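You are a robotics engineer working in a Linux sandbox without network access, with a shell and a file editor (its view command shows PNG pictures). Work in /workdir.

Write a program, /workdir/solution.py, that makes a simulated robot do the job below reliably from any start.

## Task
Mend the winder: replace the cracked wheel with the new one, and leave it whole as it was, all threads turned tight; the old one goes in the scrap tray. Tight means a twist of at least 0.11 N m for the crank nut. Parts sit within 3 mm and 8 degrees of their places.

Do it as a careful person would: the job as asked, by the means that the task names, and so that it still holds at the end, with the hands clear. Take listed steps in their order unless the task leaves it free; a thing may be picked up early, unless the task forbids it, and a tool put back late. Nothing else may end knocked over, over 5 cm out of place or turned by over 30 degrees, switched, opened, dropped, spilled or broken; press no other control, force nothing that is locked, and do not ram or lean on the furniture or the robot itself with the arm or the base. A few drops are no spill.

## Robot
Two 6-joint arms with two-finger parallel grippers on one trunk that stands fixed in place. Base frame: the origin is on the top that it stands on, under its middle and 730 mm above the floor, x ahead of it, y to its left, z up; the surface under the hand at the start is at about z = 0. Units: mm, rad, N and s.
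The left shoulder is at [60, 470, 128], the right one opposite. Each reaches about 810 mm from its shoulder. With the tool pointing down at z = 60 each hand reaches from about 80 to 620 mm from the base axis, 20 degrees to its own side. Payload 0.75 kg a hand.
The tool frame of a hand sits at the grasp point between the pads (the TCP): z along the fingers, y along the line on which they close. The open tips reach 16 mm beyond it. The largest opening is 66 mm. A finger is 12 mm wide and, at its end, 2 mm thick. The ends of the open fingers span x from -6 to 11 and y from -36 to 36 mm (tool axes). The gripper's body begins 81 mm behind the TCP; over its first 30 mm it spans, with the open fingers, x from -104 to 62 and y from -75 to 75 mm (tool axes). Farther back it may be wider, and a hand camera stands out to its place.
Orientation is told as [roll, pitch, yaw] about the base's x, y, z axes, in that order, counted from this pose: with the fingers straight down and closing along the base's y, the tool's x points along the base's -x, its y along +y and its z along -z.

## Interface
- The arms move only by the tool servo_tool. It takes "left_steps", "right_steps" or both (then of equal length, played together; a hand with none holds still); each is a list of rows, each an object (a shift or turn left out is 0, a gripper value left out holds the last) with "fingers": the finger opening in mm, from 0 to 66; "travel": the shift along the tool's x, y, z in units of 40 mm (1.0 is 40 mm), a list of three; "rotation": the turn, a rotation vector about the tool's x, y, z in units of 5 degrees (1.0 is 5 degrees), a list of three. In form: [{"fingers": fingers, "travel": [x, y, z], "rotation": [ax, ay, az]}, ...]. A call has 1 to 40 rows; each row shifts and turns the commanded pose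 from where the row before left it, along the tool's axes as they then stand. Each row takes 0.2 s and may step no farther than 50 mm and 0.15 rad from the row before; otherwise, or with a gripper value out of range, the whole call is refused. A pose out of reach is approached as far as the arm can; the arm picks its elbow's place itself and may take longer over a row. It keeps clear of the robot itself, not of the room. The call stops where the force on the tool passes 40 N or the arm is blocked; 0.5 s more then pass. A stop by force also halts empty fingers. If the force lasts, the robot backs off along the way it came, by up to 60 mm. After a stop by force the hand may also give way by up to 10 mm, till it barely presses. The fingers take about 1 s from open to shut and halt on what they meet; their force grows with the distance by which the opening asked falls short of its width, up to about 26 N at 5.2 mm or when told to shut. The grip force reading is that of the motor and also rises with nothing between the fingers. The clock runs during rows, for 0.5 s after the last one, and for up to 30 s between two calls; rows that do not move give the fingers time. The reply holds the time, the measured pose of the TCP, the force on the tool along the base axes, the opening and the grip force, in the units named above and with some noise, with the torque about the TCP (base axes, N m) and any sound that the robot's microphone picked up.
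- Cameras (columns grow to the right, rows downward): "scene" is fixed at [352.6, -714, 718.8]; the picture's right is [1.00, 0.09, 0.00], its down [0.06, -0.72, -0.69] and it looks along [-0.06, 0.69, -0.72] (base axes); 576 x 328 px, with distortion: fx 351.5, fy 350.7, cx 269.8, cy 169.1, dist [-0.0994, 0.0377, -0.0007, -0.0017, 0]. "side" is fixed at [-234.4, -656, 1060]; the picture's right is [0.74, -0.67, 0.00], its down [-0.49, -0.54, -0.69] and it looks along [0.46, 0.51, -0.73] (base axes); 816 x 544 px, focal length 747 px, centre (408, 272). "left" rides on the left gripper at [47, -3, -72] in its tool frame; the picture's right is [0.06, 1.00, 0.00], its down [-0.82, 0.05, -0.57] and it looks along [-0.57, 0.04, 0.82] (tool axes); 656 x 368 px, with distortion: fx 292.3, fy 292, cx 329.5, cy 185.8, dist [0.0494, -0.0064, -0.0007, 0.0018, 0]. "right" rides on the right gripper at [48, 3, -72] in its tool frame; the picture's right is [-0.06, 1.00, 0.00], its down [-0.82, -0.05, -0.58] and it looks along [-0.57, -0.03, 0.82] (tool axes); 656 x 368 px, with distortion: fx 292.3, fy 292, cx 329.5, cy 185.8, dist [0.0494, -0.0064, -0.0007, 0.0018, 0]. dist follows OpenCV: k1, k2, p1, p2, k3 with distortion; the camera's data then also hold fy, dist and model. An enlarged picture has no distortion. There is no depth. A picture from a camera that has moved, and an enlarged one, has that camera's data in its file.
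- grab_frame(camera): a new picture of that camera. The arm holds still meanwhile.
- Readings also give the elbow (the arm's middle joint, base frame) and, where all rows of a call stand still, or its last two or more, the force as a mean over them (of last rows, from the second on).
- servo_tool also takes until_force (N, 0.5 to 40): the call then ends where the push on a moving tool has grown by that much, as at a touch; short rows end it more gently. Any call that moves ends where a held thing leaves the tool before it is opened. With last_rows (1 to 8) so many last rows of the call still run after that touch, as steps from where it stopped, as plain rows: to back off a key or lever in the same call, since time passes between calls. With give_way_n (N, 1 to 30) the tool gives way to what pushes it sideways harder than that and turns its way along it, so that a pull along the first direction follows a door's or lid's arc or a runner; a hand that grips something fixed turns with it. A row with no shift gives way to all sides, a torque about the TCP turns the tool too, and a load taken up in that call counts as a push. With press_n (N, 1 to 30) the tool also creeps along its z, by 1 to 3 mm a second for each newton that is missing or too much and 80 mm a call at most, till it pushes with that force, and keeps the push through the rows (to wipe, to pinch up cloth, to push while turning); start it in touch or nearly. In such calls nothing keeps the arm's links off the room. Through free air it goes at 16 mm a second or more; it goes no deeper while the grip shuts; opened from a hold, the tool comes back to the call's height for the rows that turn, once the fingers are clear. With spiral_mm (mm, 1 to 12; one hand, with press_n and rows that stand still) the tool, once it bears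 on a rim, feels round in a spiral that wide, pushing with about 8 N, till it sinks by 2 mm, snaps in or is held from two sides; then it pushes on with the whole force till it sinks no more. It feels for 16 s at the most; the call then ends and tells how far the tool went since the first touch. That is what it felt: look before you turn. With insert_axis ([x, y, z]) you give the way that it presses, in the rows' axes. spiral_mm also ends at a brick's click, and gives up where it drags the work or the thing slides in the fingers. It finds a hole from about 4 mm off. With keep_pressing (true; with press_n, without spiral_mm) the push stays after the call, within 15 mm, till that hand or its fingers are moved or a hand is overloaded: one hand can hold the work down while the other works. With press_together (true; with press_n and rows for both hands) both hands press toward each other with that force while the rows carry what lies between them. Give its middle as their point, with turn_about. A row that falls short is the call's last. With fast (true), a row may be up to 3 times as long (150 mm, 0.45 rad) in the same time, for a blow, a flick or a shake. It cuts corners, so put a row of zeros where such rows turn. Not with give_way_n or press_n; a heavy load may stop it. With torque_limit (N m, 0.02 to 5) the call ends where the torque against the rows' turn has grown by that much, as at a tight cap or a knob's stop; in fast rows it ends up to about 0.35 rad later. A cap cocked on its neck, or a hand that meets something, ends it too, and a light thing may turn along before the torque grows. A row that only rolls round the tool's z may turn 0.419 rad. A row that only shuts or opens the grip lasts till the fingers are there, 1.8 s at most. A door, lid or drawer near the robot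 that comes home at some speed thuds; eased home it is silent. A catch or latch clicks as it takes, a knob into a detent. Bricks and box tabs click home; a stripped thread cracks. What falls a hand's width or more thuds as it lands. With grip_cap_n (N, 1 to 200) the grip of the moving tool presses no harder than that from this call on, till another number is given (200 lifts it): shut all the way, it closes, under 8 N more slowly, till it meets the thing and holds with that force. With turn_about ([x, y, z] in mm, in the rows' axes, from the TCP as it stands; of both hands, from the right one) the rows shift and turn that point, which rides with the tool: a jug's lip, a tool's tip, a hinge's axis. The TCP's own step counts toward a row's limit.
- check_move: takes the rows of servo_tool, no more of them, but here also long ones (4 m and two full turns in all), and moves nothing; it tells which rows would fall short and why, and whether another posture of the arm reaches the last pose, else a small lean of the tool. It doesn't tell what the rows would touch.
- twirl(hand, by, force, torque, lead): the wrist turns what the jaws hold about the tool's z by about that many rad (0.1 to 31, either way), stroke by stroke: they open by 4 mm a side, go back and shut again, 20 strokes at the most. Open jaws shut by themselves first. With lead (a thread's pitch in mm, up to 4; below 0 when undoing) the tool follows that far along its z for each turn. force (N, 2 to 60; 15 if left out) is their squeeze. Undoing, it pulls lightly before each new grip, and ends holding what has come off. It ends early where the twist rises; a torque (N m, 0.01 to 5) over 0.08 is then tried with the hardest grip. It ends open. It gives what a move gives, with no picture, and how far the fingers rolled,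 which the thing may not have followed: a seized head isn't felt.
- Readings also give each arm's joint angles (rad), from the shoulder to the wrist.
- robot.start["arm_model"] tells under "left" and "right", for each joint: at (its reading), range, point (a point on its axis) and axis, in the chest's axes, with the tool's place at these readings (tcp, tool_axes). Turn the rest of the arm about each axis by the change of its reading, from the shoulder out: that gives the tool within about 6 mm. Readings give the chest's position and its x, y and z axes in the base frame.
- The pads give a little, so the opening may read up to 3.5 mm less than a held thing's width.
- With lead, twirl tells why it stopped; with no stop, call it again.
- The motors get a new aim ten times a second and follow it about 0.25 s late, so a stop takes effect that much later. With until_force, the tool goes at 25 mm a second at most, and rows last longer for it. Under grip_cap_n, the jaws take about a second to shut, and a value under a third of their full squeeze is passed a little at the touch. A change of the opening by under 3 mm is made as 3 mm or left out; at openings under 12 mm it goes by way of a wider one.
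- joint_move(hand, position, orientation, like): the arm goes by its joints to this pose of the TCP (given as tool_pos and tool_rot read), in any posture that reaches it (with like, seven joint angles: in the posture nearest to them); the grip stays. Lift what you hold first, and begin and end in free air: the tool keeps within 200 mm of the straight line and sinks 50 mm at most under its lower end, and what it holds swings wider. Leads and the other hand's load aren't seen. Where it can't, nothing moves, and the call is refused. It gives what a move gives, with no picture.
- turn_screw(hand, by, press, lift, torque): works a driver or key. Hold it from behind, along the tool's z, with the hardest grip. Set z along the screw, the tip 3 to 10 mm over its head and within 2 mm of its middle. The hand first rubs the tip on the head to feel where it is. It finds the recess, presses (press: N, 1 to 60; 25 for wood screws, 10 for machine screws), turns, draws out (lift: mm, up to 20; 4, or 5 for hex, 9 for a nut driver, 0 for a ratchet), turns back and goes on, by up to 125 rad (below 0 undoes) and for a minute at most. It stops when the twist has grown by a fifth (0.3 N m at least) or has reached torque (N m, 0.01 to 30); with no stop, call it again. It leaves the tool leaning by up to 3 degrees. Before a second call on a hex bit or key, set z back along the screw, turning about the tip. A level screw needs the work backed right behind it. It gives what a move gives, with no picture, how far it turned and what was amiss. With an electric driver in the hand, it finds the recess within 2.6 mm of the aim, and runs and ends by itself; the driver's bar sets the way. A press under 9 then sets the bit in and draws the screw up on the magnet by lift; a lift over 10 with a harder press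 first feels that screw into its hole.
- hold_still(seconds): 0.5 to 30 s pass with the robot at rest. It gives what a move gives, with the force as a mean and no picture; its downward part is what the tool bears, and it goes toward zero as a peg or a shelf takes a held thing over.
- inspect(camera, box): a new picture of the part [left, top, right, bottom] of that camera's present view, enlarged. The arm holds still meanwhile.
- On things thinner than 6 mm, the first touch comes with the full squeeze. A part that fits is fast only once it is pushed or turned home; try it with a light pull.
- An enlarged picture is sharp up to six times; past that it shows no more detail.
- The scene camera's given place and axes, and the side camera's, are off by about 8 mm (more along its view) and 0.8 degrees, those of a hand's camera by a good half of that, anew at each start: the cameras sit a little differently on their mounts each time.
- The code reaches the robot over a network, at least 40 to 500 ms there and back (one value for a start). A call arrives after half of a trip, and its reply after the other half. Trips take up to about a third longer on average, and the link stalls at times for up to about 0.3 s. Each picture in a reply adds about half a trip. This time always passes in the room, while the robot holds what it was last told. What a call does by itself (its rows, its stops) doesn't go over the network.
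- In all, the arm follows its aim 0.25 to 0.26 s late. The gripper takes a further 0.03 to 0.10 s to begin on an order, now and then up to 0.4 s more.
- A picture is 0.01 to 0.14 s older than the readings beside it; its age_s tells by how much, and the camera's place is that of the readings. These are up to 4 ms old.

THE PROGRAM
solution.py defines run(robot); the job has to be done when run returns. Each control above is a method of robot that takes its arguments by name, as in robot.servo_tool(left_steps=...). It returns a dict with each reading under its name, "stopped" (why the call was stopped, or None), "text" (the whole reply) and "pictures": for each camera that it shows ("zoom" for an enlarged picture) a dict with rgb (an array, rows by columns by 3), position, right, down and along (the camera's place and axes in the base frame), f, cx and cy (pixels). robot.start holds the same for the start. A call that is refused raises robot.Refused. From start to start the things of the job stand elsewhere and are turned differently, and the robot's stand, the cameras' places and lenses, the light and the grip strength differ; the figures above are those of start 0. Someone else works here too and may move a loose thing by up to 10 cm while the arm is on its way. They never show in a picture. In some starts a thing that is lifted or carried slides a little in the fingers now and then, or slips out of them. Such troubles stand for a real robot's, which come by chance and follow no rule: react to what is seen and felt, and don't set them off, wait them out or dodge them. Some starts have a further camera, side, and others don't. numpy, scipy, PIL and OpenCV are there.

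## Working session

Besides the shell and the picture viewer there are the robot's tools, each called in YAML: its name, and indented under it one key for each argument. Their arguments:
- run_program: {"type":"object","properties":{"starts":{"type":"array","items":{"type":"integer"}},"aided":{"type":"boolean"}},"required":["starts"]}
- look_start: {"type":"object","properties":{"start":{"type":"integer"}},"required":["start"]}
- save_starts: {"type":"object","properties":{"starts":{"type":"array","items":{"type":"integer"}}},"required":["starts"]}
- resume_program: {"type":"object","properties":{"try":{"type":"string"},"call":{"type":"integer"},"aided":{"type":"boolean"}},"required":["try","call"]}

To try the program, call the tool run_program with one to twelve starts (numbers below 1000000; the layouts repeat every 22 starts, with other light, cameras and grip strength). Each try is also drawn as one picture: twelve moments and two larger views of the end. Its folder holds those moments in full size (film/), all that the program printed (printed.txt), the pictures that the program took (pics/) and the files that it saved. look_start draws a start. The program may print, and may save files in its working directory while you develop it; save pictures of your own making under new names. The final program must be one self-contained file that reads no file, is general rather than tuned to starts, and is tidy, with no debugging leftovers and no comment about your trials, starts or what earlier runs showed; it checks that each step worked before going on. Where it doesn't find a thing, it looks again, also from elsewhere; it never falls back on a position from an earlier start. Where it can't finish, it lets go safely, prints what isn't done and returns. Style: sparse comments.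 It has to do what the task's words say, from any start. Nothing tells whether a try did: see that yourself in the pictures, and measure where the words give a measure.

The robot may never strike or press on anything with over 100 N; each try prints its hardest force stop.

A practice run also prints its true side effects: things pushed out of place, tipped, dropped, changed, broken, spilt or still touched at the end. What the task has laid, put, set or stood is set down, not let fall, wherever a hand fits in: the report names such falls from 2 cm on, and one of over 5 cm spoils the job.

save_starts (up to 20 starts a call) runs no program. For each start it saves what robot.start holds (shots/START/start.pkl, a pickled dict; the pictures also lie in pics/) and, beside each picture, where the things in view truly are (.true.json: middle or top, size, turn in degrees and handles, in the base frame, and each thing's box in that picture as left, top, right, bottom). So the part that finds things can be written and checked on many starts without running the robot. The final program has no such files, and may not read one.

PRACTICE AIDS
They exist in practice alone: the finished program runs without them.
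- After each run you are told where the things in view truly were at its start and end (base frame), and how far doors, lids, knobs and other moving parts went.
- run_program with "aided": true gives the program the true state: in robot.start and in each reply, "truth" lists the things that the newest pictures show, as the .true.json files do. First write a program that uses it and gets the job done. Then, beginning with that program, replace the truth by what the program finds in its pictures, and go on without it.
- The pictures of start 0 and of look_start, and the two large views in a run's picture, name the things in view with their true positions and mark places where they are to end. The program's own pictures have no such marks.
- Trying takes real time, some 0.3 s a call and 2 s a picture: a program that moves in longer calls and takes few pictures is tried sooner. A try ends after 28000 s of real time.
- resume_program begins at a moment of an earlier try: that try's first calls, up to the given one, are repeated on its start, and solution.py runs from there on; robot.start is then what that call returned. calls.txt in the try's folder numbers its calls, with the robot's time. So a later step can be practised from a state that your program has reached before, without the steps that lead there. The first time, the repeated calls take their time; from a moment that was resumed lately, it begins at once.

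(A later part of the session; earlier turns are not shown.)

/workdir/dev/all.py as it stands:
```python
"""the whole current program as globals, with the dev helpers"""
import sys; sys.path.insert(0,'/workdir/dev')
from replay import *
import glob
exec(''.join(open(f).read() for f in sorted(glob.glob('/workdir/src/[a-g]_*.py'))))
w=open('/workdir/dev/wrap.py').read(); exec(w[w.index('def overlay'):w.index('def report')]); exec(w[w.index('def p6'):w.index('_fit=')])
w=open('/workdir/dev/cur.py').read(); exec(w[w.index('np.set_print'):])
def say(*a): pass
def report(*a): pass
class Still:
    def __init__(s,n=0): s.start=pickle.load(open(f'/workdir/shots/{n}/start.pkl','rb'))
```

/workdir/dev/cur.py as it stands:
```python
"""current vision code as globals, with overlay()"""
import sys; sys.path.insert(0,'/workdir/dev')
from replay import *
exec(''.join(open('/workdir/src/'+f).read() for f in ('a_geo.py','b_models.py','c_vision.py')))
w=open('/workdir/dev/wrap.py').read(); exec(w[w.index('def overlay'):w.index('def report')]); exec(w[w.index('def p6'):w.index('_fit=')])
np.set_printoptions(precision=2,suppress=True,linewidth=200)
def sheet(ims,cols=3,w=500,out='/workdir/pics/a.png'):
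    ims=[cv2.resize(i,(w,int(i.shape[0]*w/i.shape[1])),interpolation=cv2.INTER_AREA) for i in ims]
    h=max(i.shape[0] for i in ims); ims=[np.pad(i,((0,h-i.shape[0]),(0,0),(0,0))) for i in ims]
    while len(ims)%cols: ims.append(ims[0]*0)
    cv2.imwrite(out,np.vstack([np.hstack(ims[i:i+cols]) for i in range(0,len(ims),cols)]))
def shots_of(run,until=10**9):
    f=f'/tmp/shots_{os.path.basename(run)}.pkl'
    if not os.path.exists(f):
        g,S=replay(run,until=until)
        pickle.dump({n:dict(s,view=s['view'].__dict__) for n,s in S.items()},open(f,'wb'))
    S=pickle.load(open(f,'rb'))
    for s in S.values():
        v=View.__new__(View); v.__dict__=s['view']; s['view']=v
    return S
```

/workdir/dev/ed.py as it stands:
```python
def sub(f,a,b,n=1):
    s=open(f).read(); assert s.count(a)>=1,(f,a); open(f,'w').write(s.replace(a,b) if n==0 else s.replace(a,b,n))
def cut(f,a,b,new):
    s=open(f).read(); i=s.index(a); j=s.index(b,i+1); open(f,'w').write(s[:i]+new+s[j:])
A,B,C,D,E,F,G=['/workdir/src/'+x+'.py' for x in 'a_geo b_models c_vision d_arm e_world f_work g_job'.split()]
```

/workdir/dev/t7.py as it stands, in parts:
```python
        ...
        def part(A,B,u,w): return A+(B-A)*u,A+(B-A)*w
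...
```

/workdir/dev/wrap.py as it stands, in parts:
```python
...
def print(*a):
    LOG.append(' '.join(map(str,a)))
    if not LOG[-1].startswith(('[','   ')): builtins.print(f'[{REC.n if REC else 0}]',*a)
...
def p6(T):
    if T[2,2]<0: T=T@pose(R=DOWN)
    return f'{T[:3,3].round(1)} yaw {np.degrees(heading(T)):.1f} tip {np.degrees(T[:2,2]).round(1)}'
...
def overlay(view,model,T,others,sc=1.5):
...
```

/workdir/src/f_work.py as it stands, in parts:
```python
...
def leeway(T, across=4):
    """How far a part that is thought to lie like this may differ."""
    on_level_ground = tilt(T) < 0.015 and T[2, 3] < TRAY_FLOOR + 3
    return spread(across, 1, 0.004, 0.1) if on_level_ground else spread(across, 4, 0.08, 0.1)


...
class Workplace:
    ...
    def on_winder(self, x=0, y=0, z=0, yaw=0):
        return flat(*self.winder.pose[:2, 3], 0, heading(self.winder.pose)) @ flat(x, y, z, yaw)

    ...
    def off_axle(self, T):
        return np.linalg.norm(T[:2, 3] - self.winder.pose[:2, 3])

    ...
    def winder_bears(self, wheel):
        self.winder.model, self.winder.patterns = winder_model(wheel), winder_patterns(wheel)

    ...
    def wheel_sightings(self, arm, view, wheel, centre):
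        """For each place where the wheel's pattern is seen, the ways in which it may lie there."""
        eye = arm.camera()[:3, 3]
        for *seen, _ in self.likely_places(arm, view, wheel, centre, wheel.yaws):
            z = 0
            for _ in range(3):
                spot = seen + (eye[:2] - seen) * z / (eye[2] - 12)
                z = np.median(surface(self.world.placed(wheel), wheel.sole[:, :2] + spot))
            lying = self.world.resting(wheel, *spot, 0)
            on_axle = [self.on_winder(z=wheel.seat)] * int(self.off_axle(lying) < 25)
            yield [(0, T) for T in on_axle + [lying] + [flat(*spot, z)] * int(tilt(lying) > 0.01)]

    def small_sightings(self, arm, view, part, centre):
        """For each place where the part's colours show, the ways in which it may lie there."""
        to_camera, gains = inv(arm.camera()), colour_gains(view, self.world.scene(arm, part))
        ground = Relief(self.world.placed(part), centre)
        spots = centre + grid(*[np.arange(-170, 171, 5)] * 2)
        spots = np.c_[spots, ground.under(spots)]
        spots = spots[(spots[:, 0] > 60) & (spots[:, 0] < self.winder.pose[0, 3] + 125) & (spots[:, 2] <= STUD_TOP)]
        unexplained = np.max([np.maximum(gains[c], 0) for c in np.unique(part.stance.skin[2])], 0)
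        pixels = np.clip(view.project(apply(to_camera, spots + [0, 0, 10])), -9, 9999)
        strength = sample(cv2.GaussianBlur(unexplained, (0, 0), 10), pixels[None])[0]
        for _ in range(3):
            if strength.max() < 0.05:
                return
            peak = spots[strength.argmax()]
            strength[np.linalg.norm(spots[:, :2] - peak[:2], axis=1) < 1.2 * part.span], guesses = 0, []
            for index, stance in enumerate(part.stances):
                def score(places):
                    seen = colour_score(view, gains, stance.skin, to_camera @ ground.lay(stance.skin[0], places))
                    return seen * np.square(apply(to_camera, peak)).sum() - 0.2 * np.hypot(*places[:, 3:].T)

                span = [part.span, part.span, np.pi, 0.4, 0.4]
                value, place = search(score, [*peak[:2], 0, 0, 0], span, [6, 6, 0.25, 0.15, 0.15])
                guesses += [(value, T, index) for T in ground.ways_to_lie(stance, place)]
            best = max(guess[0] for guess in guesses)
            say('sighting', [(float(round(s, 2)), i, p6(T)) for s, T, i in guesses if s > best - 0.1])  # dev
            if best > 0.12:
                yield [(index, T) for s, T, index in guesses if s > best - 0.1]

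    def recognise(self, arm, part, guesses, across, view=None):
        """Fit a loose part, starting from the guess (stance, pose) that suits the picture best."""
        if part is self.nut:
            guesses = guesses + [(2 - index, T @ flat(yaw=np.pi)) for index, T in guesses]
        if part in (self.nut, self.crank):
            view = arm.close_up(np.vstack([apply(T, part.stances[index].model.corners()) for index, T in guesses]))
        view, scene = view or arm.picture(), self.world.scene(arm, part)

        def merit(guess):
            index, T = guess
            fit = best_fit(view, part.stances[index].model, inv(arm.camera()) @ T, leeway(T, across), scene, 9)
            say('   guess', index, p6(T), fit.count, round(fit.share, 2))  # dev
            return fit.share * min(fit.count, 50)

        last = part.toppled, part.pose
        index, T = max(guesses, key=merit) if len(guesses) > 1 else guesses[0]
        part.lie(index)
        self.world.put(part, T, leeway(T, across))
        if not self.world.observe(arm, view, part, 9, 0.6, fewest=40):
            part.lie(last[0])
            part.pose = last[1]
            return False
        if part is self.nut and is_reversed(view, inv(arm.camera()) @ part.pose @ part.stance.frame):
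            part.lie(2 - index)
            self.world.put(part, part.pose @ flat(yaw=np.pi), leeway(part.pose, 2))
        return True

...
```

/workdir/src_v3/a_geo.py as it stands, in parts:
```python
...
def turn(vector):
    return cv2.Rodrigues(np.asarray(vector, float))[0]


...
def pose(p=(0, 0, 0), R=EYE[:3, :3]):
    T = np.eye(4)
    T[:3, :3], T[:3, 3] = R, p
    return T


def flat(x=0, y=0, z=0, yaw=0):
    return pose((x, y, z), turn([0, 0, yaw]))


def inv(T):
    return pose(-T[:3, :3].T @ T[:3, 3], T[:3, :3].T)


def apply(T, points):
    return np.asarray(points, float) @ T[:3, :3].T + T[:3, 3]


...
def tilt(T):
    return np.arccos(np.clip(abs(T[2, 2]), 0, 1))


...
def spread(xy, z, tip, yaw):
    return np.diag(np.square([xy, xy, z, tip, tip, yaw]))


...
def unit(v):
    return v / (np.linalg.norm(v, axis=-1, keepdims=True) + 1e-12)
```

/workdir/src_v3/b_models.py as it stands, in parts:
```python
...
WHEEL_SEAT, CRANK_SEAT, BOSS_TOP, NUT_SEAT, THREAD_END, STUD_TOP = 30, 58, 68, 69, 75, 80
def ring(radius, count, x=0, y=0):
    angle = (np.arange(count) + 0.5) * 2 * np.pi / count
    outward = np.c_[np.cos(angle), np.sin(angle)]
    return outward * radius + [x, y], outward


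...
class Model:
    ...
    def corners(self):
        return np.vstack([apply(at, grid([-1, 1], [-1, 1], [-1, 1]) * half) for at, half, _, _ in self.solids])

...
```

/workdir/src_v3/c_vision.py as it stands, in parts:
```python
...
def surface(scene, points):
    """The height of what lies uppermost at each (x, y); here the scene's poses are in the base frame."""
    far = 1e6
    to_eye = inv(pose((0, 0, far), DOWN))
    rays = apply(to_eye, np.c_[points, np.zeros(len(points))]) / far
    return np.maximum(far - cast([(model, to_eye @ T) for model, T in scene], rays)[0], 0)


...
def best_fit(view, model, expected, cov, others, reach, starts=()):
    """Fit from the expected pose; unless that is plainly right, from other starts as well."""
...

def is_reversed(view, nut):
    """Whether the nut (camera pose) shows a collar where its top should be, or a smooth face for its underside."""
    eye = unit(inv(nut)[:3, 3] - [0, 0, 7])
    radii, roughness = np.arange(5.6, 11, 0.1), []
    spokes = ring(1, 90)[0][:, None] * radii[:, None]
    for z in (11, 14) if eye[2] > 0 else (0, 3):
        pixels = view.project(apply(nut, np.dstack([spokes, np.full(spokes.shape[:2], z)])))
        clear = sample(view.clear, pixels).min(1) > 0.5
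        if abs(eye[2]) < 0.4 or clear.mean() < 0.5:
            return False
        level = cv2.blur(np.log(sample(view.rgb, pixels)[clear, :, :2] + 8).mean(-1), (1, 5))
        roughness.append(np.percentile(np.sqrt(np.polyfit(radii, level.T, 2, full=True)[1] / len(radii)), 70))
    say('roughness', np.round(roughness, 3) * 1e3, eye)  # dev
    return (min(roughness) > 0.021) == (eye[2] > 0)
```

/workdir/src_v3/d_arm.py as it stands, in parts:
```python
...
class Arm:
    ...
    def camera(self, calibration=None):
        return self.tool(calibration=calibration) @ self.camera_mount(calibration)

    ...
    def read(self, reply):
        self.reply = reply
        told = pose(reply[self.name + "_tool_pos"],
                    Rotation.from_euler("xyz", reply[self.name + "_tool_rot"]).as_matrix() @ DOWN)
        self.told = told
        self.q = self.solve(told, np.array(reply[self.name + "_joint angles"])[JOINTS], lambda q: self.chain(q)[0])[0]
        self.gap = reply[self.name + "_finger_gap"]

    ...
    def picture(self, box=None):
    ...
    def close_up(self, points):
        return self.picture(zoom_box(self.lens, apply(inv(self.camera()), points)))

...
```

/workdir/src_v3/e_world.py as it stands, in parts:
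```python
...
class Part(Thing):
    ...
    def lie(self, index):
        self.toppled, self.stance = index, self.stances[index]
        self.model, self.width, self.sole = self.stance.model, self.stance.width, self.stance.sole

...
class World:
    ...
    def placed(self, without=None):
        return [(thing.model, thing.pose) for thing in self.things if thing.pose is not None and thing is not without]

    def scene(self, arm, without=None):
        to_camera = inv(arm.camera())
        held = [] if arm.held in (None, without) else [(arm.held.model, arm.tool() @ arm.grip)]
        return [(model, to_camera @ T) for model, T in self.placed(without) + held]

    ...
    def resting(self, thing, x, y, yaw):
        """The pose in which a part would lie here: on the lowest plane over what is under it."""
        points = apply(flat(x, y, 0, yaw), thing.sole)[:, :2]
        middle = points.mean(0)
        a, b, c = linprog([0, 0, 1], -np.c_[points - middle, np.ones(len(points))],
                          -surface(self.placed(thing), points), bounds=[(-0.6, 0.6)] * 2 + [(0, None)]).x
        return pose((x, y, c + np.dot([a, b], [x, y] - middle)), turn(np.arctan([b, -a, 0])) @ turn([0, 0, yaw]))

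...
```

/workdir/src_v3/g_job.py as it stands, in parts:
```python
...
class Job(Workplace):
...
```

View /workdir/pics/a.png

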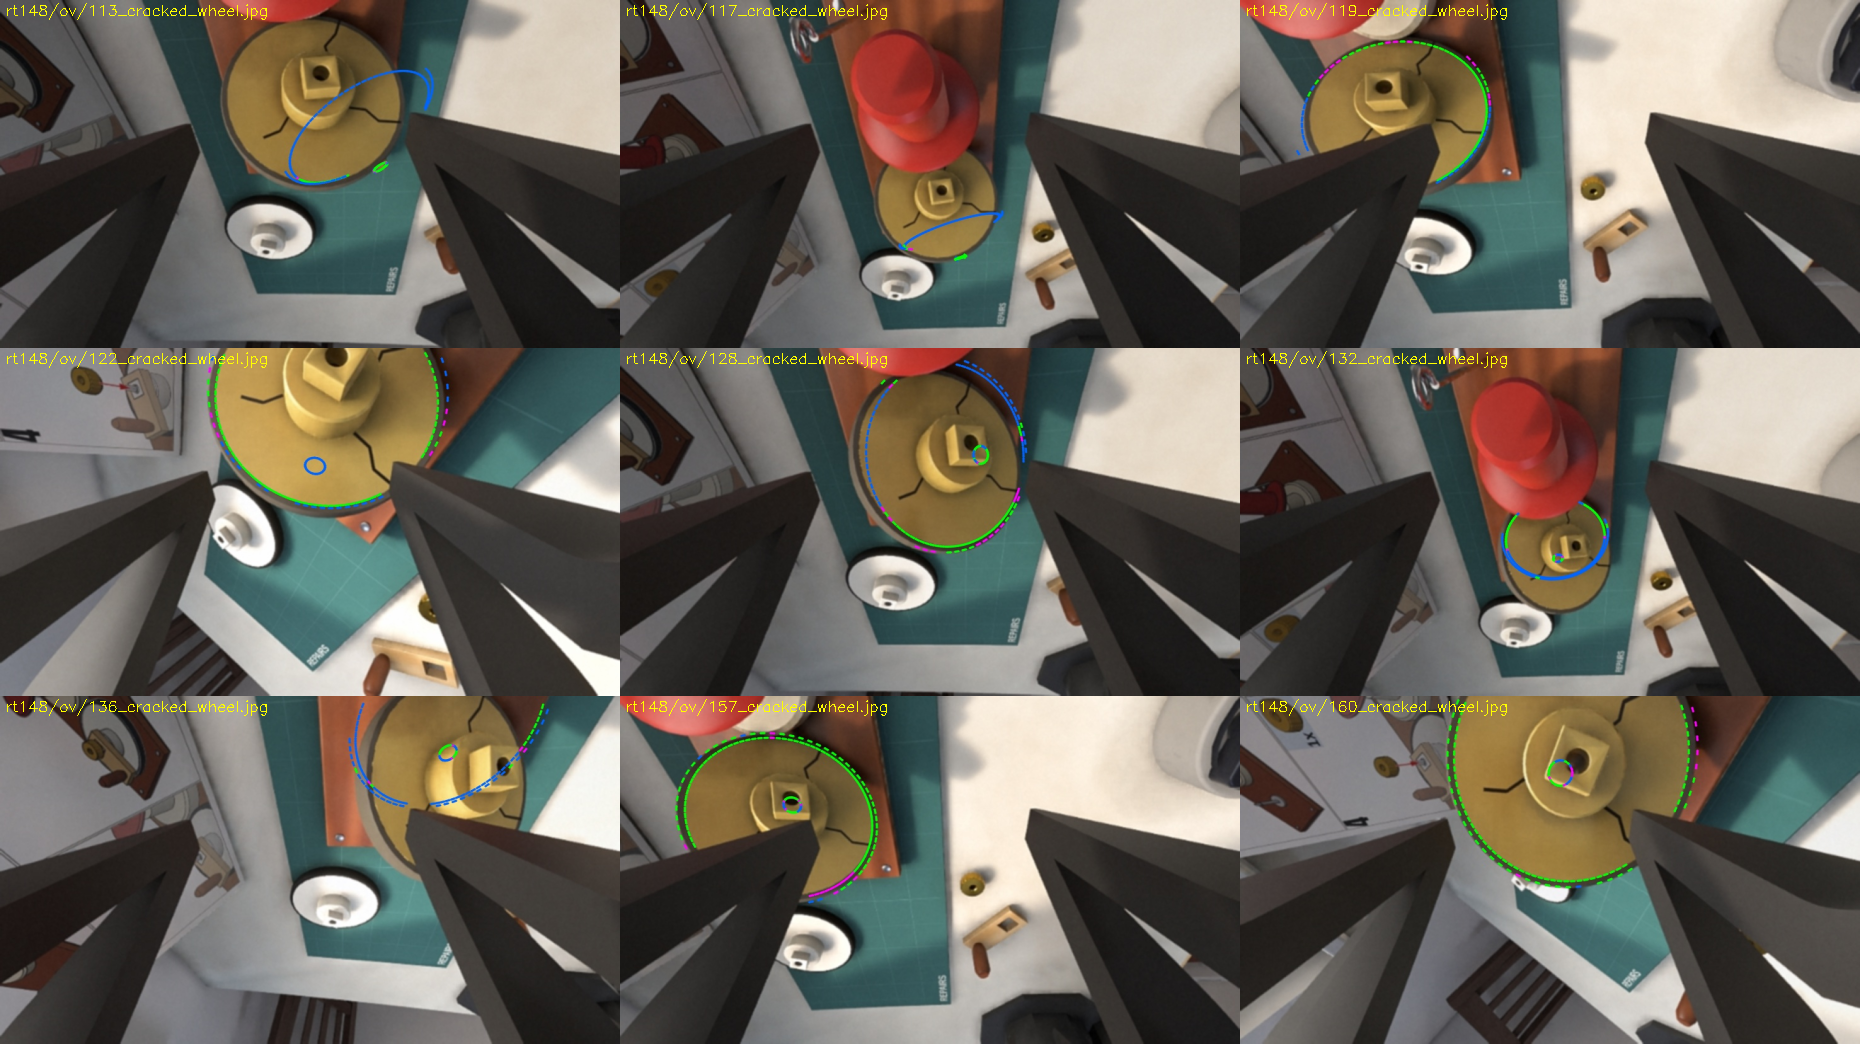

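```bash
cd /workdir && python3 - <<'E'
exec(open('/workdir/dev/ed.py').read())
cut(F,'''            z = 0
            for _ in range(3):
                spot = seen''','''    def small_sightings''','''            slant, z = (eye[:2] - seen) / (eye[2] - 12), 0
            for _ in range(3):
                spot = seen + slant * z
                z = np.median(surface(self.world.placed(wheel), wheel.sole[:, :2] + spot))
            poses = [self.world.resting(wheel, *spot, 0)]
            if tilt(poses[0]) > 0.01:
                poses.append(flat(*spot, z))
            if self.off_axle(flat(*(seen + slant * 50))) < 60:
                perched = [self.on_winder(z=STUD_TOP - 8) @ pose(R=turn([*tips, 0])) for tips in ring(0.6, 8)[0]]
                poses += [self.on_winder(z=wheel.seat), self.world.resting(wheel, *(seen + slant * 55), 0), *perched]
            yield [(0, T) for T in poses]

''')
E
cat > dev/t47.py <<'E'
"""t47.py RUN PART N...: wheel sightings in cached wide shots"""
exec(open('/workdir/dev/all.py').read())
import time
S=shots_of('runs/'+sys.argv[1])
job=Job(Still()); arm=job.left; part=getattr(job,sys.argv[2]); job.winder_bears(None)
ims=[]
for n in map(int,sys.argv[3:]):
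    s=S[n]; arm.camera=lambda calibration=None:s['cam']
    for t in job.world.things: t.pose=s['poses'].get(t.name)
    t0=time.time(); v=s['view']; print('shot',n,p6(s['tool']))
    for k,guesses in enumerate(job.wheel_sightings(arm,v,part,s['tool'][:2,3]+[0,35])):
        fits=[best_fit(v,part.model,inv(s['cam'])@T,leeway(T,8),job.world.scene(arm,part),9) for i,T in guesses]
        order=sorted(range(len(fits)),key=lambda i:-fits[i].share*min(fits[i].count,50))
        for i in order[:3]: f=fits[i]; print('    ',k,i,f.count,round(f.share,2),p6(s['cam']@f.pose))
        f=fits[order[0]]
        if f.share>0.6 and f.count>40: ims.append(overlay(v,part.model,f.pose,job.world.scene(arm,part))); break
    print('  t',round(time.time()-t0,1))
if ims: sheet(ims[:12],3,620)
E
python3 dev/t47.py 041_start148 old_wheel 113 115 117 119 128 132 134 136 138 140
```

```text
shot 113 [317.8   3.3 172.7] yaw 90.0 tip [-2.6 -4.7]
     0 4 60 0.39 [323.1  38.8  64.8] yaw -0.1 tip [  8.3 -28.1]
     0 5 55 0.38 [329.1  43.4  63.3] yaw 0.6 tip [ 25.4 -12.1]
     0 11 53 0.33 [321.   39.4  66.1] yaw 1.6 tip [ -9.1 -28.6]
     1 4 60 0.39 [323.1  38.8  64.8] yaw -0.1 tip [  8.3 -28.1]
     1 5 55 0.38 [329.1  43.4  63.3] yaw 0.6 tip [ 25.4 -12.1]
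     1 11 53 0.33 [321.   39.4  66.1] yaw 1.6 tip [ -9.1 -28.6]
     2 4 60 0.39 [323.1  38.8  64.8] yaw -0.1 tip [  8.3 -28.1]
     2 5 55 0.38 [329.1  43.4  63.3] yaw 0.6 tip [ 25.4 -12.1]
     2 11 53 0.33 [321.   39.4  66.1] yaw 1.6 tip [ -9.1 -28.6]
  t 7.9
shot 115 [319.8  93.8 172.7] yaw 89.8 tip [-11.  -23.8]
     0 1 18 0.21 [171.1 184.4  -0.1] yaw 0.0 tip [ 0. -0.]
     0 0 6 0.12 [174.8 187.4  30. ] yaw 0.1 tip [  0.4 -22.2]
  t 0.3
shot 117 [318.6 -86.6 200. ] yaw 89.9 tip [-0.3 -0.5]
     0 11 82 0.58 [319.2  34.2  72.2] yaw 1.0 tip [-11.7 -29. ]
     0 8 44 0.5 [318.1  57.3  67.5] yaw 0.1 tip [-10.   31.3]
     0 4 55 0.43 [323.1  41.8  68.4] yaw 1.1 tip [ 11.3 -25.4]
     1 11 82 0.58 [319.2  34.2  72.2] yaw 1.0 tip [-11.7 -29. ]
     1 8 44 0.5 [318.1  57.3  67.5] yaw 0.1 tip [-10.   31.3]
     1 4 55 0.43 [323.1  41.8  68.4] yaw 1.1 tip [ 11.3 -25.4]
     2 11 82 0.58 [319.2  34.2  72.2] yaw 1.0 tip [-11.7 -29. ]
     2 8 44 0.5 [318.1  57.3  67.5] yaw 0.1 tip [-10.   31.3]
     2 4 55 0.43 [323.1  41.8  68.4] yaw 1.1 tip [ 11.3 -25.4]
  t 6.1
shot 119 [224.3   4.6 181. ] yaw 90.1 tip [-0.2 -0.9]
     0 9 74 0.92 [318.3  35.   67.5] yaw 2.1 tip [-36.2  10.6]
     0 0 49 0.61 [315.1  30.2  80.4] yaw 2.1 tip [-34.5  14.5]
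     0 11 50 0.39 [319.5  42.4  69.8] yaw 1.6 tip [-10.3 -31.6]
  t 2.1
shot 128 [320.    0.7 170.7] yaw 90.0 tip [-2.6 -4.8]
     0 5 105 0.79 [318.9  38.1  72. ] yaw 0.8 tip [22.7 -9.5]
     0 4 69 0.43 [321.2  43.6  69.1] yaw 1.4 tip [ 11.7 -24. ]
     0 11 66 0.4 [320.9  44.2  68.2] yaw 1.4 tip [-11.  -31.5]
  t 2.6
shot 132 [317.4 -87.4 204.4] yaw 90.2 tip [-0.6 -0.4]
     0 11 77 0.54 [320.6  43.7  69.1] yaw 2.7 tip [ -7.7 -34.7]
     0 4 68 0.54 [320.2  39.5  72.1] yaw -0.1 tip [  9.5 -30.9]
     0 10 54 0.4 [316.8  50.   71. ] yaw 2.6 tip [-24.5 -16.8]
     1 11 77 0.54 [320.6  43.7  69.1] yaw 2.7 tip [ -7.7 -34.7]
     1 4 68 0.54 [320.2  39.5  72.1] yaw -0.1 tip [  9.5 -30.9]
     1 10 54 0.4 [316.8  50.   71. ] yaw 2.6 tip [-24.5 -16.8]
     2 11 77 0.54 [320.6  43.7  69.1] yaw 2.7 tip [ -7.7 -34.7]
     2 4 68 0.54 [320.2  39.5  72.1] yaw -0.1 tip [  9.5 -30.9]
     2 10 54 0.4 [316.8  50.   71. ] yaw 2.6 tip [-24.5 -16.8]
  t 6.1
shot 134 [222.5   3.5 174.4] yaw 90.1 tip [ 0.1 -0. ]
     0 9 83 0.93 [317.3  38.3  71.8] yaw 4.3 tip [-25.9  -2.6]
     0 10 83 0.92 [317.5  38.5  71.6] yaw -1.2 tip [-26.2  -3.5]
     0 11 64 0.51 [318.6  42.   66.5] yaw -0.2 tip [-16.6 -30.8]
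  t 2.1
shot 136 [379.6  -0.2 175. ] yaw 89.7 tip [ -7.9 -11.5]
     0 0 41 0.4 [315.8  45.9  72.4] yaw 0.8 tip [-26.4 -29.3]
     0 11 36 0.31 [321.4  45.5  72.5] yaw -0.7 tip [-17.8 -30.2]
     0 8 24 0.3 [333.5  41.9  76.6] yaw 0.5 tip [-11.5  30.8]
     1 11 36 0.31 [321.4  45.5  72.5] yaw -0.7 tip [-17.8 -30.2]
     1 8 24 0.3 [333.5  41.9  76.6] yaw 0.5 tip [-11.5  30.8]
     1 3 22 0.27 [335.4  23.1  85. ] yaw -1.2 tip [29.9 17.6]
     2 11 36 0.31 [321.4  45.5  72.5] yaw -0.7 tip [-17.8 -30.2]
     2 8 24 0.3 [333.5  41.9  76.6] yaw 0.5 tip [-11.5  30.8]
     2 10 22 0.26 [316.1  44.2  66.5] yaw 0.3 tip [-29.4 -10.2]
  t 7.3
shot 138 [208.1 -35.1 176.5] yaw 90.3 tip [-0.1  0. ]
     0 10 77 0.91 [317.4  37.9  71.4] yaw 2.7 tip [-29.6 -17.9]
     0 11 77 0.83 [318.   41.2  66.3] yaw -0.0 tip [-15.8 -31.3]
     0 2 33 0.46 [323.8  47.2  29.4] yaw 1.0 tip [-1.1 -3.6]
  t 1.8
shot 140 [361.7 -36.4 174.1] yaw 89.9 tip [-1.8 -2.7]
     0 11 40 0.42 [314.9  46.6  67. ] yaw 1.1 tip [-10.6 -27.7]
     0 6 43 0.38 [326.2  52.6  69.9] yaw -0.5 tip [29.3  7.8]
     0 3 29 0.51 [301.3  91.9  46.2] yaw 0.3 tip [-12.4  30.7]
     1 11 40 0.42 [314.9  46.6  67. ] yaw 1.1 tip [-10.6 -27.7]
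     1 6 43 0.38 [326.2  52.6  69.9] yaw -0.5 tip [29.3  7.8]
     1 3 39 0.35 [331.8  40.2  81.3] yaw -2.1 tip [27.2  9.7]
     2 11 40 0.42 [314.9  46.6  67. ] yaw 1.1 tip [-10.6 -27.7]
     2 6 43 0.38 [326.2  52.6  69.9] yaw -0.5 tip [29.3  7.8]
     2 3 25 0.5 [303.3  75.3  58.7] yaw -0.8 tip [-13.5  31.4]
  t 7.0
```

View /workdir/pics/a.png

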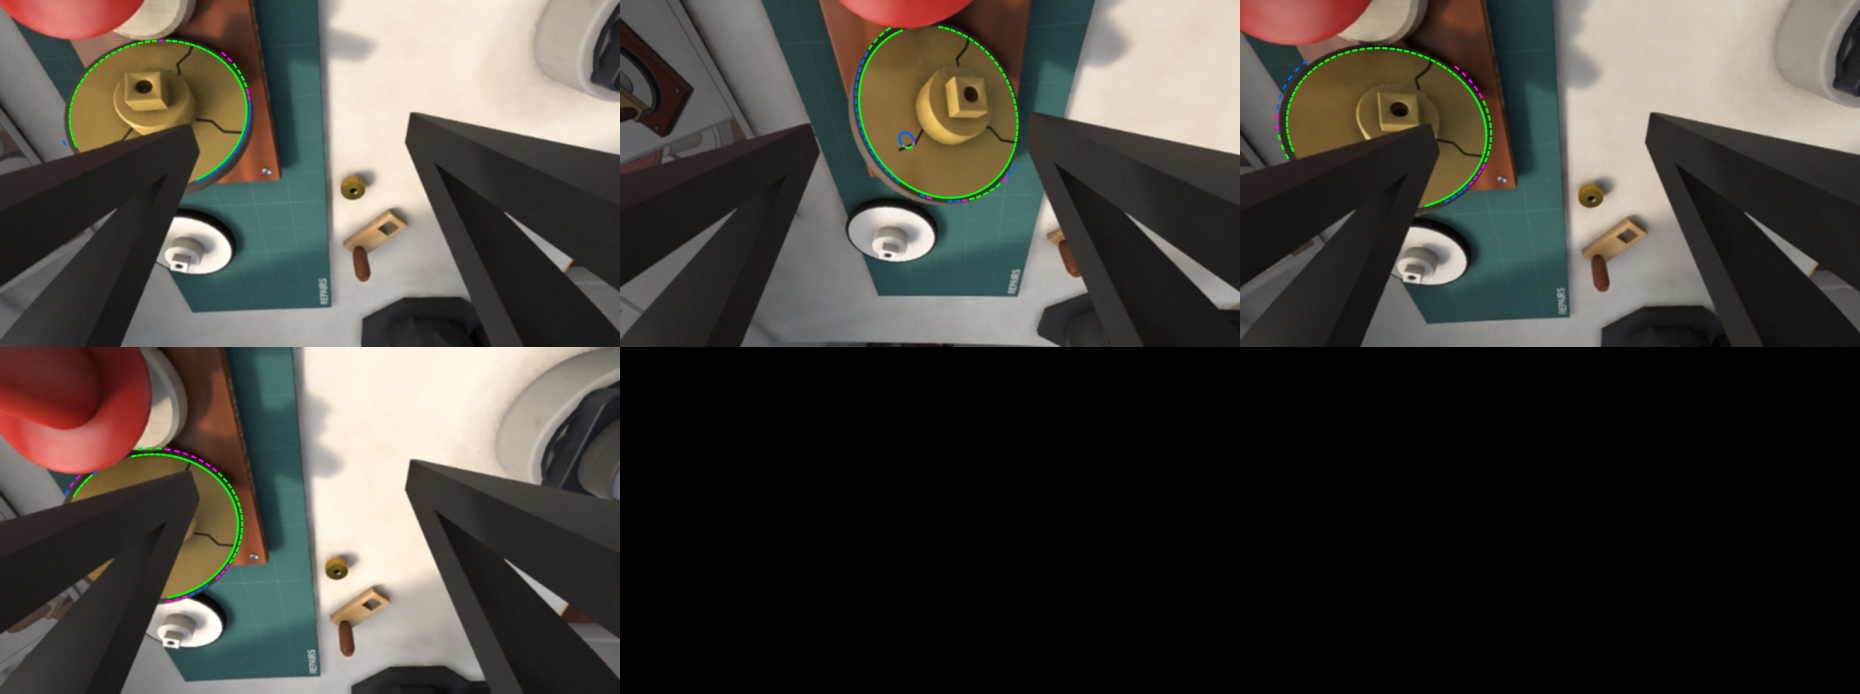

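```bash
cd /workdir && sed -i 's/for tips in ring(0.6, 8)\[0\]\]/for tips in ring(0.85, 10)[0]]/' src/f_work.py && sed -i 's/min(fits\[i\].count,50)/fits[i].count/' dev/t47.py && python3 dev/t47.py 041_start148 old_wheel 113 117 119 128 132 134 136 138 140 | grep -v '^     [12] '
```

```text
shot 113 [317.8   3.3 172.7] yaw 90.0 tip [-2.6 -4.7]
     0 13 95 0.58 [320.1  36.7  70. ] yaw 3.4 tip [ -6.2 -39.4]
     0 4 45 0.3 [321.8  38.3  67. ] yaw 0.2 tip [ 12.1 -41.1]
     0 8 27 0.4 [320.2  53.3  67.4] yaw 0.1 tip [14.2 39.4]
  t 8.7
shot 117 [318.6 -86.6 200. ] yaw 89.9 tip [-0.3 -0.5]
     0 13 56 0.44 [322.5  42.1  67. ] yaw 2.0 tip [-10.4 -41.2]
     0 4 53 0.42 [323.2  42.2  67. ] yaw 2.1 tip [ 14.9 -35.4]
     0 3 43 0.35 [308.   38.1  65.1] yaw -0.3 tip [-30.  -19.1]
  t 6.9
shot 119 [224.3   4.6 181. ] yaw 90.1 tip [-0.2 -0.9]
     0 11 75 0.92 [318.4  35.   67.5] yaw -3.9 tip [-36.4  10.3]
     0 0 49 0.61 [315.1  30.2  80.4] yaw 2.1 tip [-34.5  14.5]
     0 13 55 0.41 [318.4  40.4  67.4] yaw -0.5 tip [-15.  -38.1]
  t 2.7
shot 128 [320.    0.7 170.7] yaw 90.0 tip [-2.6 -4.8]
     0 13 73 0.46 [320.4  42.9  69.6] yaw -0.8 tip [-15.3 -36.7]
     0 12 68 0.42 [314.7  45.6  68.9] yaw 2.0 tip [-30.1 -25.6]
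     0 0 46 0.32 [312.3  93.3  24.8] yaw 0.1 tip [-1.1  2.8]
  t 9.0
shot 132 [317.4 -87.4 204.4] yaw 90.2 tip [-0.6 -0.4]
     0 12 90 0.66 [314.4  45.   66.4] yaw 4.1 tip [-29.7 -31. ]
     0 13 74 0.52 [320.8  42.9  69.7] yaw 3.4 tip [ -7.4 -42.7]
     0 4 72 0.52 [318.8  45.9  68.4] yaw -0.9 tip [  9.7 -42. ]
  t 2.3
shot 134 [222.5   3.5 174.4] yaw 90.1 tip [ 0.1 -0. ]
     0 12 89 0.67 [318.4  39.9  71.2] yaw 3.8 tip [-28.7 -29.4]
     0 13 64 0.52 [327.5  37.7  62.6] yaw 0.2 tip [-14.1 -40.4]
     0 11 47 0.49 [317.7  45.   64.5] yaw 1.9 tip [-39.5  -2.5]
  t 2.6
shot 136 [379.6  -0.2 175. ] yaw 89.7 tip [ -7.9 -11.5]
     0 0 41 0.4 [315.8  45.9  72.4] yaw 0.8 tip [-26.4 -29.3]
     0 13 38 0.35 [319.6  44.7  67.7] yaw -1.7 tip [-17.6 -36.5]
     0 6 42 0.28 [323.3  43.8  71.6] yaw -0.9 tip [44.9 -3.5]
  t 8.1
shot 138 [208.1 -35.1 176.5] yaw 90.3 tip [-0.1  0. ]
     0 12 86 0.89 [318.9  40.8  66.9] yaw 1.2 tip [-33.5 -25.8]
     0 13 78 0.82 [317.8  40.3  68.5] yaw -2.3 tip [-18.5 -35.7]
     0 11 52 0.53 [317.8  46.6  64.7] yaw 4.0 tip [-41.2  -7.5]
  t 1.9
shot 140 [361.7 -36.4 174.1] yaw 89.9 tip [-1.8 -2.7]
     0 12 36 0.65 [321.1  41.4  66.8] yaw 4.8 tip [-31.6 -34.2]
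     0 6 51 0.41 [324.5  46.2  69. ] yaw 2.0 tip [41.8  3. ]
     0 13 37 0.46 [318.8  45.   68.5] yaw -1.2 tip [-16.6 -36.6]
  t 8.0
```

View /workdir/pics/a.png

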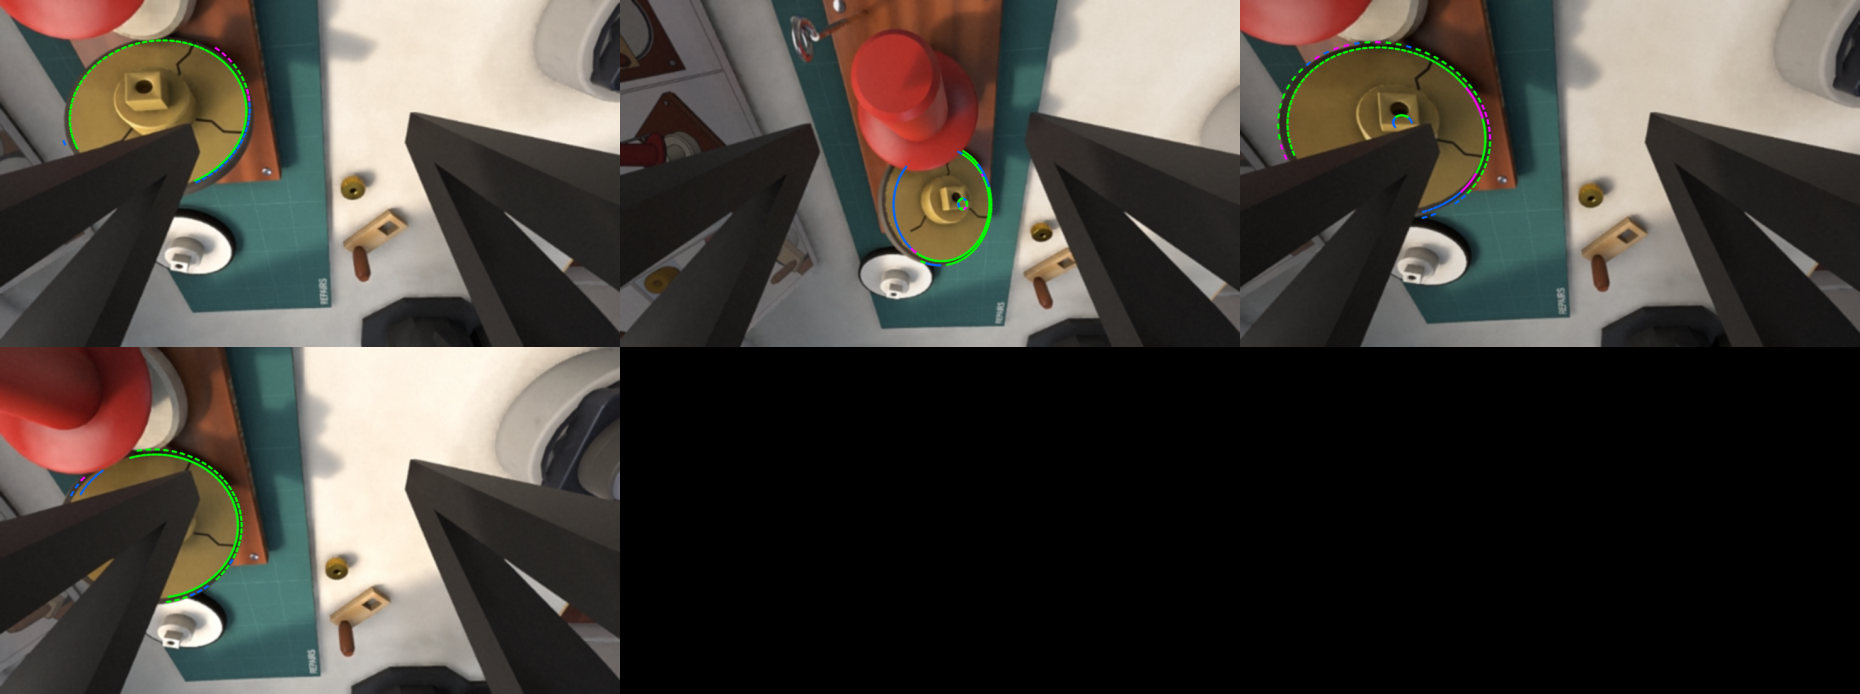

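```bash
cd /workdir && sed -e 's/leeway(T,8)/(spread(8,6,0.3,0.1) if tilt(T)>0.3 else leeway(T,8))/' dev/t47.py > dev/t48.py && sed -i 's/for tips in ring(0.85, 10)\[0\]\]/for tips in ring(0.7, 8)[0]]/' src/f_work.py && python3 dev/t48.py 041_start148 old_wheel 113 117 119 128 132 134 136 138 140 | grep -v '^     [12] '
```

```text
shot 113 [317.8   3.3 172.7] yaw 90.0 tip [-2.6 -4.7]
     0 11 70 0.44 [322.6  40.5  62.9] yaw 3.1 tip [ -4.8 -28.4]
     0 4 60 0.38 [324.1  39.4  63.8] yaw -0.7 tip [  8.  -30.5]
     0 5 55 0.37 [329.1  43.8  60.6] yaw -1.3 tip [ 22.1 -15.7]
  t 7.6
shot 117 [318.6 -86.6 200. ] yaw 89.9 tip [-0.3 -0.5]
     0 11 108 0.81 [318.   36.4  66.4] yaw 4.8 tip [  0.5 -26.4]
     0 5 68 0.57 [320.7  36.9  65.9] yaw -6.0 tip [ 18.  -27.8]
     0 4 56 0.42 [322.3  39.6  68.5] yaw 1.5 tip [ 16.3 -33.8]
  t 2.0
shot 119 [224.3   4.6 181. ] yaw 90.1 tip [-0.2 -0.9]
     0 0 75 0.92 [318.3  34.9  67.7] yaw 3.5 tip [-36.3  10.6]
     0 9 74 0.92 [318.4  35.   67.5] yaw 2.3 tip [-36.2  10.5]
     0 10 74 0.92 [318.4  35.   67.4] yaw -8.0 tip [-36.2  10.5]
  t 1.7
shot 128 [320.    0.7 170.7] yaw 90.0 tip [-2.6 -4.8]
     0 5 105 0.79 [318.9  38.1  72. ] yaw 0.8 tip [22.6 -9.5]
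     0 11 86 0.53 [320.1  41.2  71.4] yaw -0.7 tip [-18.4 -34.3]
     0 4 65 0.45 [321.1  41.6  72.1] yaw 3.2 tip [ 15.7 -20.1]
  t 2.5
shot 132 [317.4 -87.4 204.4] yaw 90.2 tip [-0.6 -0.4]
     0 5 86 0.75 [315.2  38.   71.5] yaw -6.1 tip [ 24.4 -30. ]
     0 11 78 0.57 [320.3  44.6  68.7] yaw 4.9 tip [  0.4 -28.7]
     0 4 76 0.54 [319.8  43.9  68.8] yaw -2.1 tip [  6.7 -36.6]
  t 2.0
shot 134 [222.5   3.5 174.4] yaw 90.1 tip [ 0.1 -0. ]
     0 11 122 0.85 [317.6  38.3  71.3] yaw -2.8 tip [-26.4 -36. ]
     0 9 83 0.93 [317.4  38.3  71.7] yaw 5.4 tip [-25.8  -3. ]
     0 10 82 0.92 [317.4  38.4  71.7] yaw -1.7 tip [-25.9  -3.1]
  t 1.8
shot 136 [379.6  -0.2 175. ] yaw 89.7 tip [ -7.9 -11.5]
     0 5 53 0.43 [322.1  37.4  75.6] yaw 3.9 tip [44.2 -9.2]
     0 11 47 0.46 [320.   42.4  69.7] yaw -1.1 tip [-19.9 -34.9]
     0 0 42 0.44 [315.5  43.2  69.3] yaw 2.2 tip [-25.6 -33.1]
  t 7.1
shot 138 [208.1 -35.1 176.5] yaw 90.3 tip [-0.1  0. ]
     0 11 90 0.98 [317.4  38.   71.5] yaw -3.0 tip [-25.8 -37. ]
     0 10 79 0.93 [317.6  38.1  71. ] yaw 3.1 tip [-29.3 -19. ]
     0 9 71 0.77 [318.   39.2  69.7] yaw 12.6 tip [-31.7 -19.5]
  t 1.7
shot 140 [361.7 -36.4 174.1] yaw 89.9 tip [-1.8 -2.7]
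     0 6 51 0.42 [325.1  53.9  67.6] yaw -1.4 tip [32.6  7. ]
     0 11 38 0.47 [318.6  42.5  69.8] yaw 0.5 tip [-15.3 -35.4]
     0 3 34 0.45 [301.8  93.1  46.2] yaw -0.1 tip [-8.9 25.3]
  t 7.0
```

View /workdir/pics/a.png

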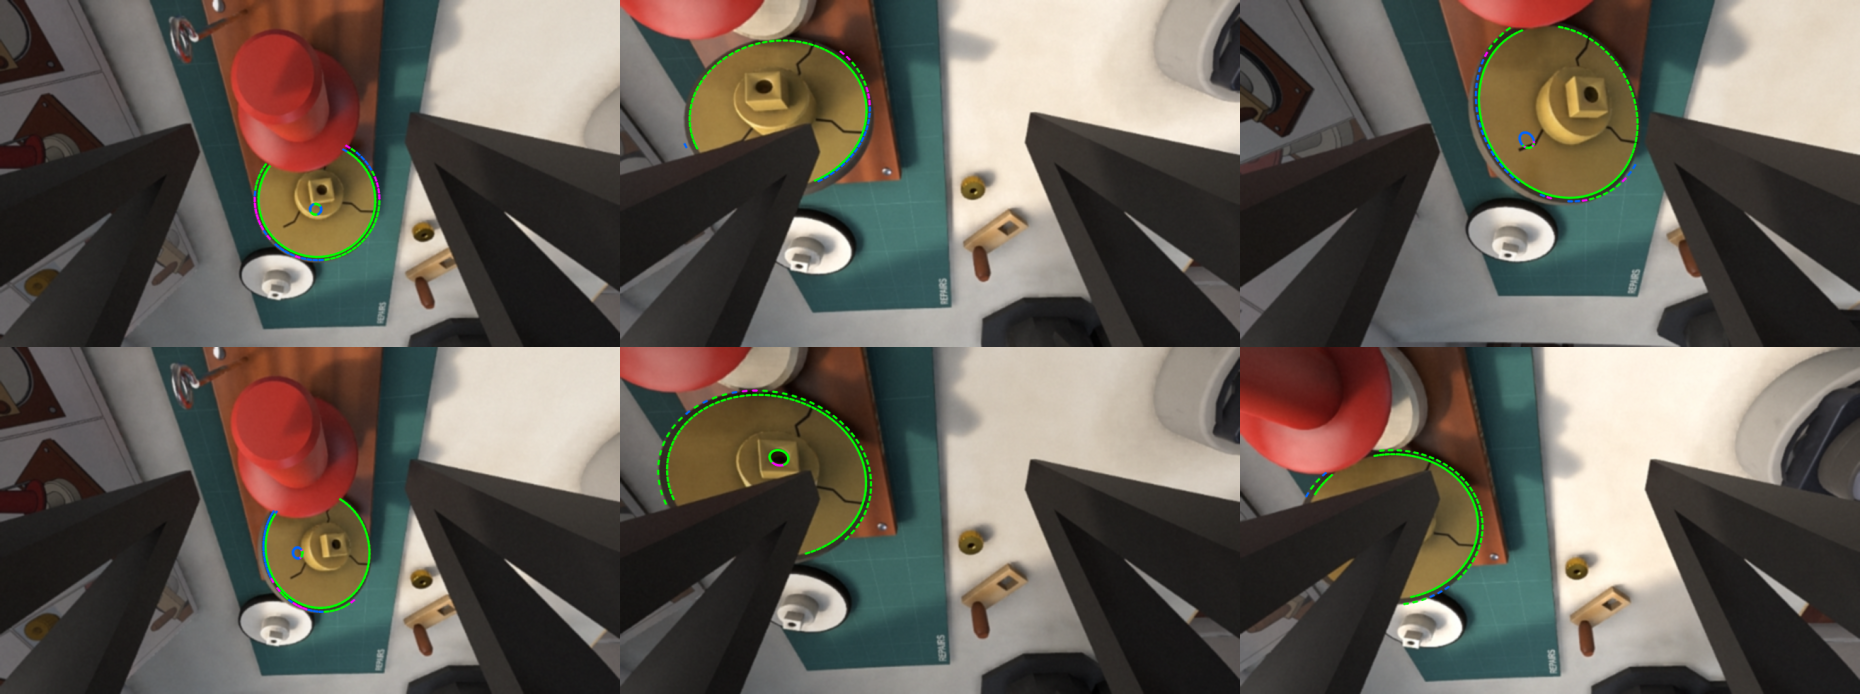

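```bash
cd /workdir && python3 - <<'E'
exec(open('/workdir/dev/ed.py').read())
sub(F,'for tips in ring(0.7, 8)[0]]','for tips in ring(0.8, 10)[0]]')
sub(F,'else spread(across, 4, 0.08, 0.1)','else spread(across, 4, 0.08 + tilt(T) / 5, 0.1)')
cut(F,'''        if part is self.nut:
            guesses = guesses + [''','''        part.lie(index)
''','''        is_small = part in (self.nut, self.crank)
        if part is self.nut:
            guesses = guesses + [(2 - index, T @ flat(yaw=np.pi)) for index, T in guesses]
        if is_small:
            view = arm.close_up(np.vstack([apply(T, part.stances[index].model.corners()) for index, T in guesses]))
        view, scene, last = view or arm.picture(), self.world.scene(arm, part), (part.toppled, part.pose)

        def fit(index, T):
            return best_fit(view, part.stances[index].model, inv(arm.camera()) @ T, leeway(T, across), scene, 9)

        def merit(guess):
            found = fit(*guess)
            say('   guess', guess[0], p6(guess[1]), found.count, round(found.share, 2))  # dev
            return found.share * (min(found.count, 50) if is_small else found.count)

        index, T = max(guesses, key=merit) if len(guesses) > 1 else guesses[0]
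        if not is_small and tilt(T) > 0.3:
            seen = fit(0, T).pose
            index, T = max([(0, arm.camera() @ each) for each in (seen, mirrored(seen))], key=merit)
''')
sub(C,'''def is_reversed(view, nut):''','''def mirrored(wheel):
    """The other pose (camera frame) in which a wheel's rim looks the same."""
    face = wheel @ flat(z=12)
    sight = unit(inv(face)[:3, 3])
    return face @ pose(R=turn(unit(np.cross([0, 0, 1], sight)) * 2 * np.arccos(sight[2]))) @ flat(z=-12)


def is_reversed(view, nut):''')
E
cat > dev/t47.py <<'E'
"""t47.py RUN PART N...: recognise in cached wide shots (close-ups taken from the following shots)"""
exec(open('/workdir/dev/all.py').read())
import time
S=shots_of('runs/'+sys.argv[1])
job=Job(Still()); arm=job.left; part=getattr(job,sys.argv[2]); job.winder_bears(None)
ims=[]
def observe(arm,view,thing,reach,least,fewest):
    f=best_fit(view,thing.model,inv(arm.camera())@thing.pose,leeway(thing.pose,8),job.world.scene(arm,thing),reach)
    print('     ',thing.toppled,f.count,round(f.share,2),p6(arm.camera()@f.pose))
    ok=f.share>=least and f.count>=fewest
    if ok: ims.append(overlay(view,thing.model,f.pose,job.world.scene(arm,thing))); thing.pose=arm.camera()@f.pose
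    return ok
job.world.observe=observe
for n in map(int,sys.argv[3:]):
    s=S[n]; arm.camera=lambda calibration=None:s['cam']; arm.close_up=lambda points:S[n+1]['view']
    for t in job.world.things: t.pose=s['poses'].get(t.name)
    t0=time.time(); v=s['view']; print('shot',n,p6(s['tool']))
    sight=job.wheel_sightings if part.patterns else job.small_sightings
    any(job.recognise(arm,part,g,8,v) for g in sight(arm,v,part,s['tool'][:2,3]))
    print('  t',round(time.time()-t0,1),part.toppled)
if ims: sheet(ims[:12],3,620)
E
python3 dev/t47.py 041_start148 old_wheel 113 117 119 128 132 134 136 138 140
```

```text
shot 113 [317.8   3.3 172.7] yaw 90.0 tip [-2.6 -4.7]
      0 150 1.0 [319.   35.1  66.9] yaw 2.4 tip [ -8.9 -43.5]
  t 3.7 0
shot 117 [318.6 -86.6 200. ] yaw 89.9 tip [-0.3 -0.5]
      0 112 0.85 [318.   36.7  65.5] yaw 2.8 tip [ -3.2 -39.8]
  t 2.8 0
shot 119 [224.3   4.6 181. ] yaw 90.1 tip [-0.2 -0.9]
      0 75 0.92 [318.4  35.   67.5] yaw -3.6 tip [-36.3  10.5]
  t 2.8 0
shot 128 [320.    0.7 170.7] yaw 90.0 tip [-2.6 -4.8]
      0 104 0.79 [318.9  38.1  71.9] yaw -3.2 tip [22.6 -9.5]
  t 3.7 0
shot 132 [317.4 -87.4 204.4] yaw 90.2 tip [-0.6 -0.4]
      0 103 0.82 [317.5  44.9  66.4] yaw 7.7 tip [-22.5 -38.5]
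  t 3.0 0
shot 134 [222.5   3.5 174.4] yaw 90.1 tip [ 0.1 -0. ]
      0 135 0.98 [317.4  38.1  71.5] yaw 6.8 tip [-26.4 -36.6]
  t 2.5 0
shot 136 [379.6  -0.2 175. ] yaw 89.7 tip [ -7.9 -11.5]
      0 73 0.94 [317.6  37.6  71. ] yaw 3.0 tip [-26.5 -36.5]
  t 3.4 0
shot 138 [208.1 -35.1 176.5] yaw 90.3 tip [-0.1  0. ]
      0 91 0.98 [317.6  38.2  71. ] yaw 6.4 tip [-26.5 -36.4]
  t 2.1 0
shot 140 [361.7 -36.4 174.1] yaw 89.9 tip [-1.8 -2.7]
      0 55 0.96 [317.6  38.3  71.3] yaw 7.3 tip [-26.6 -37.2]
  t 3.2 0
```

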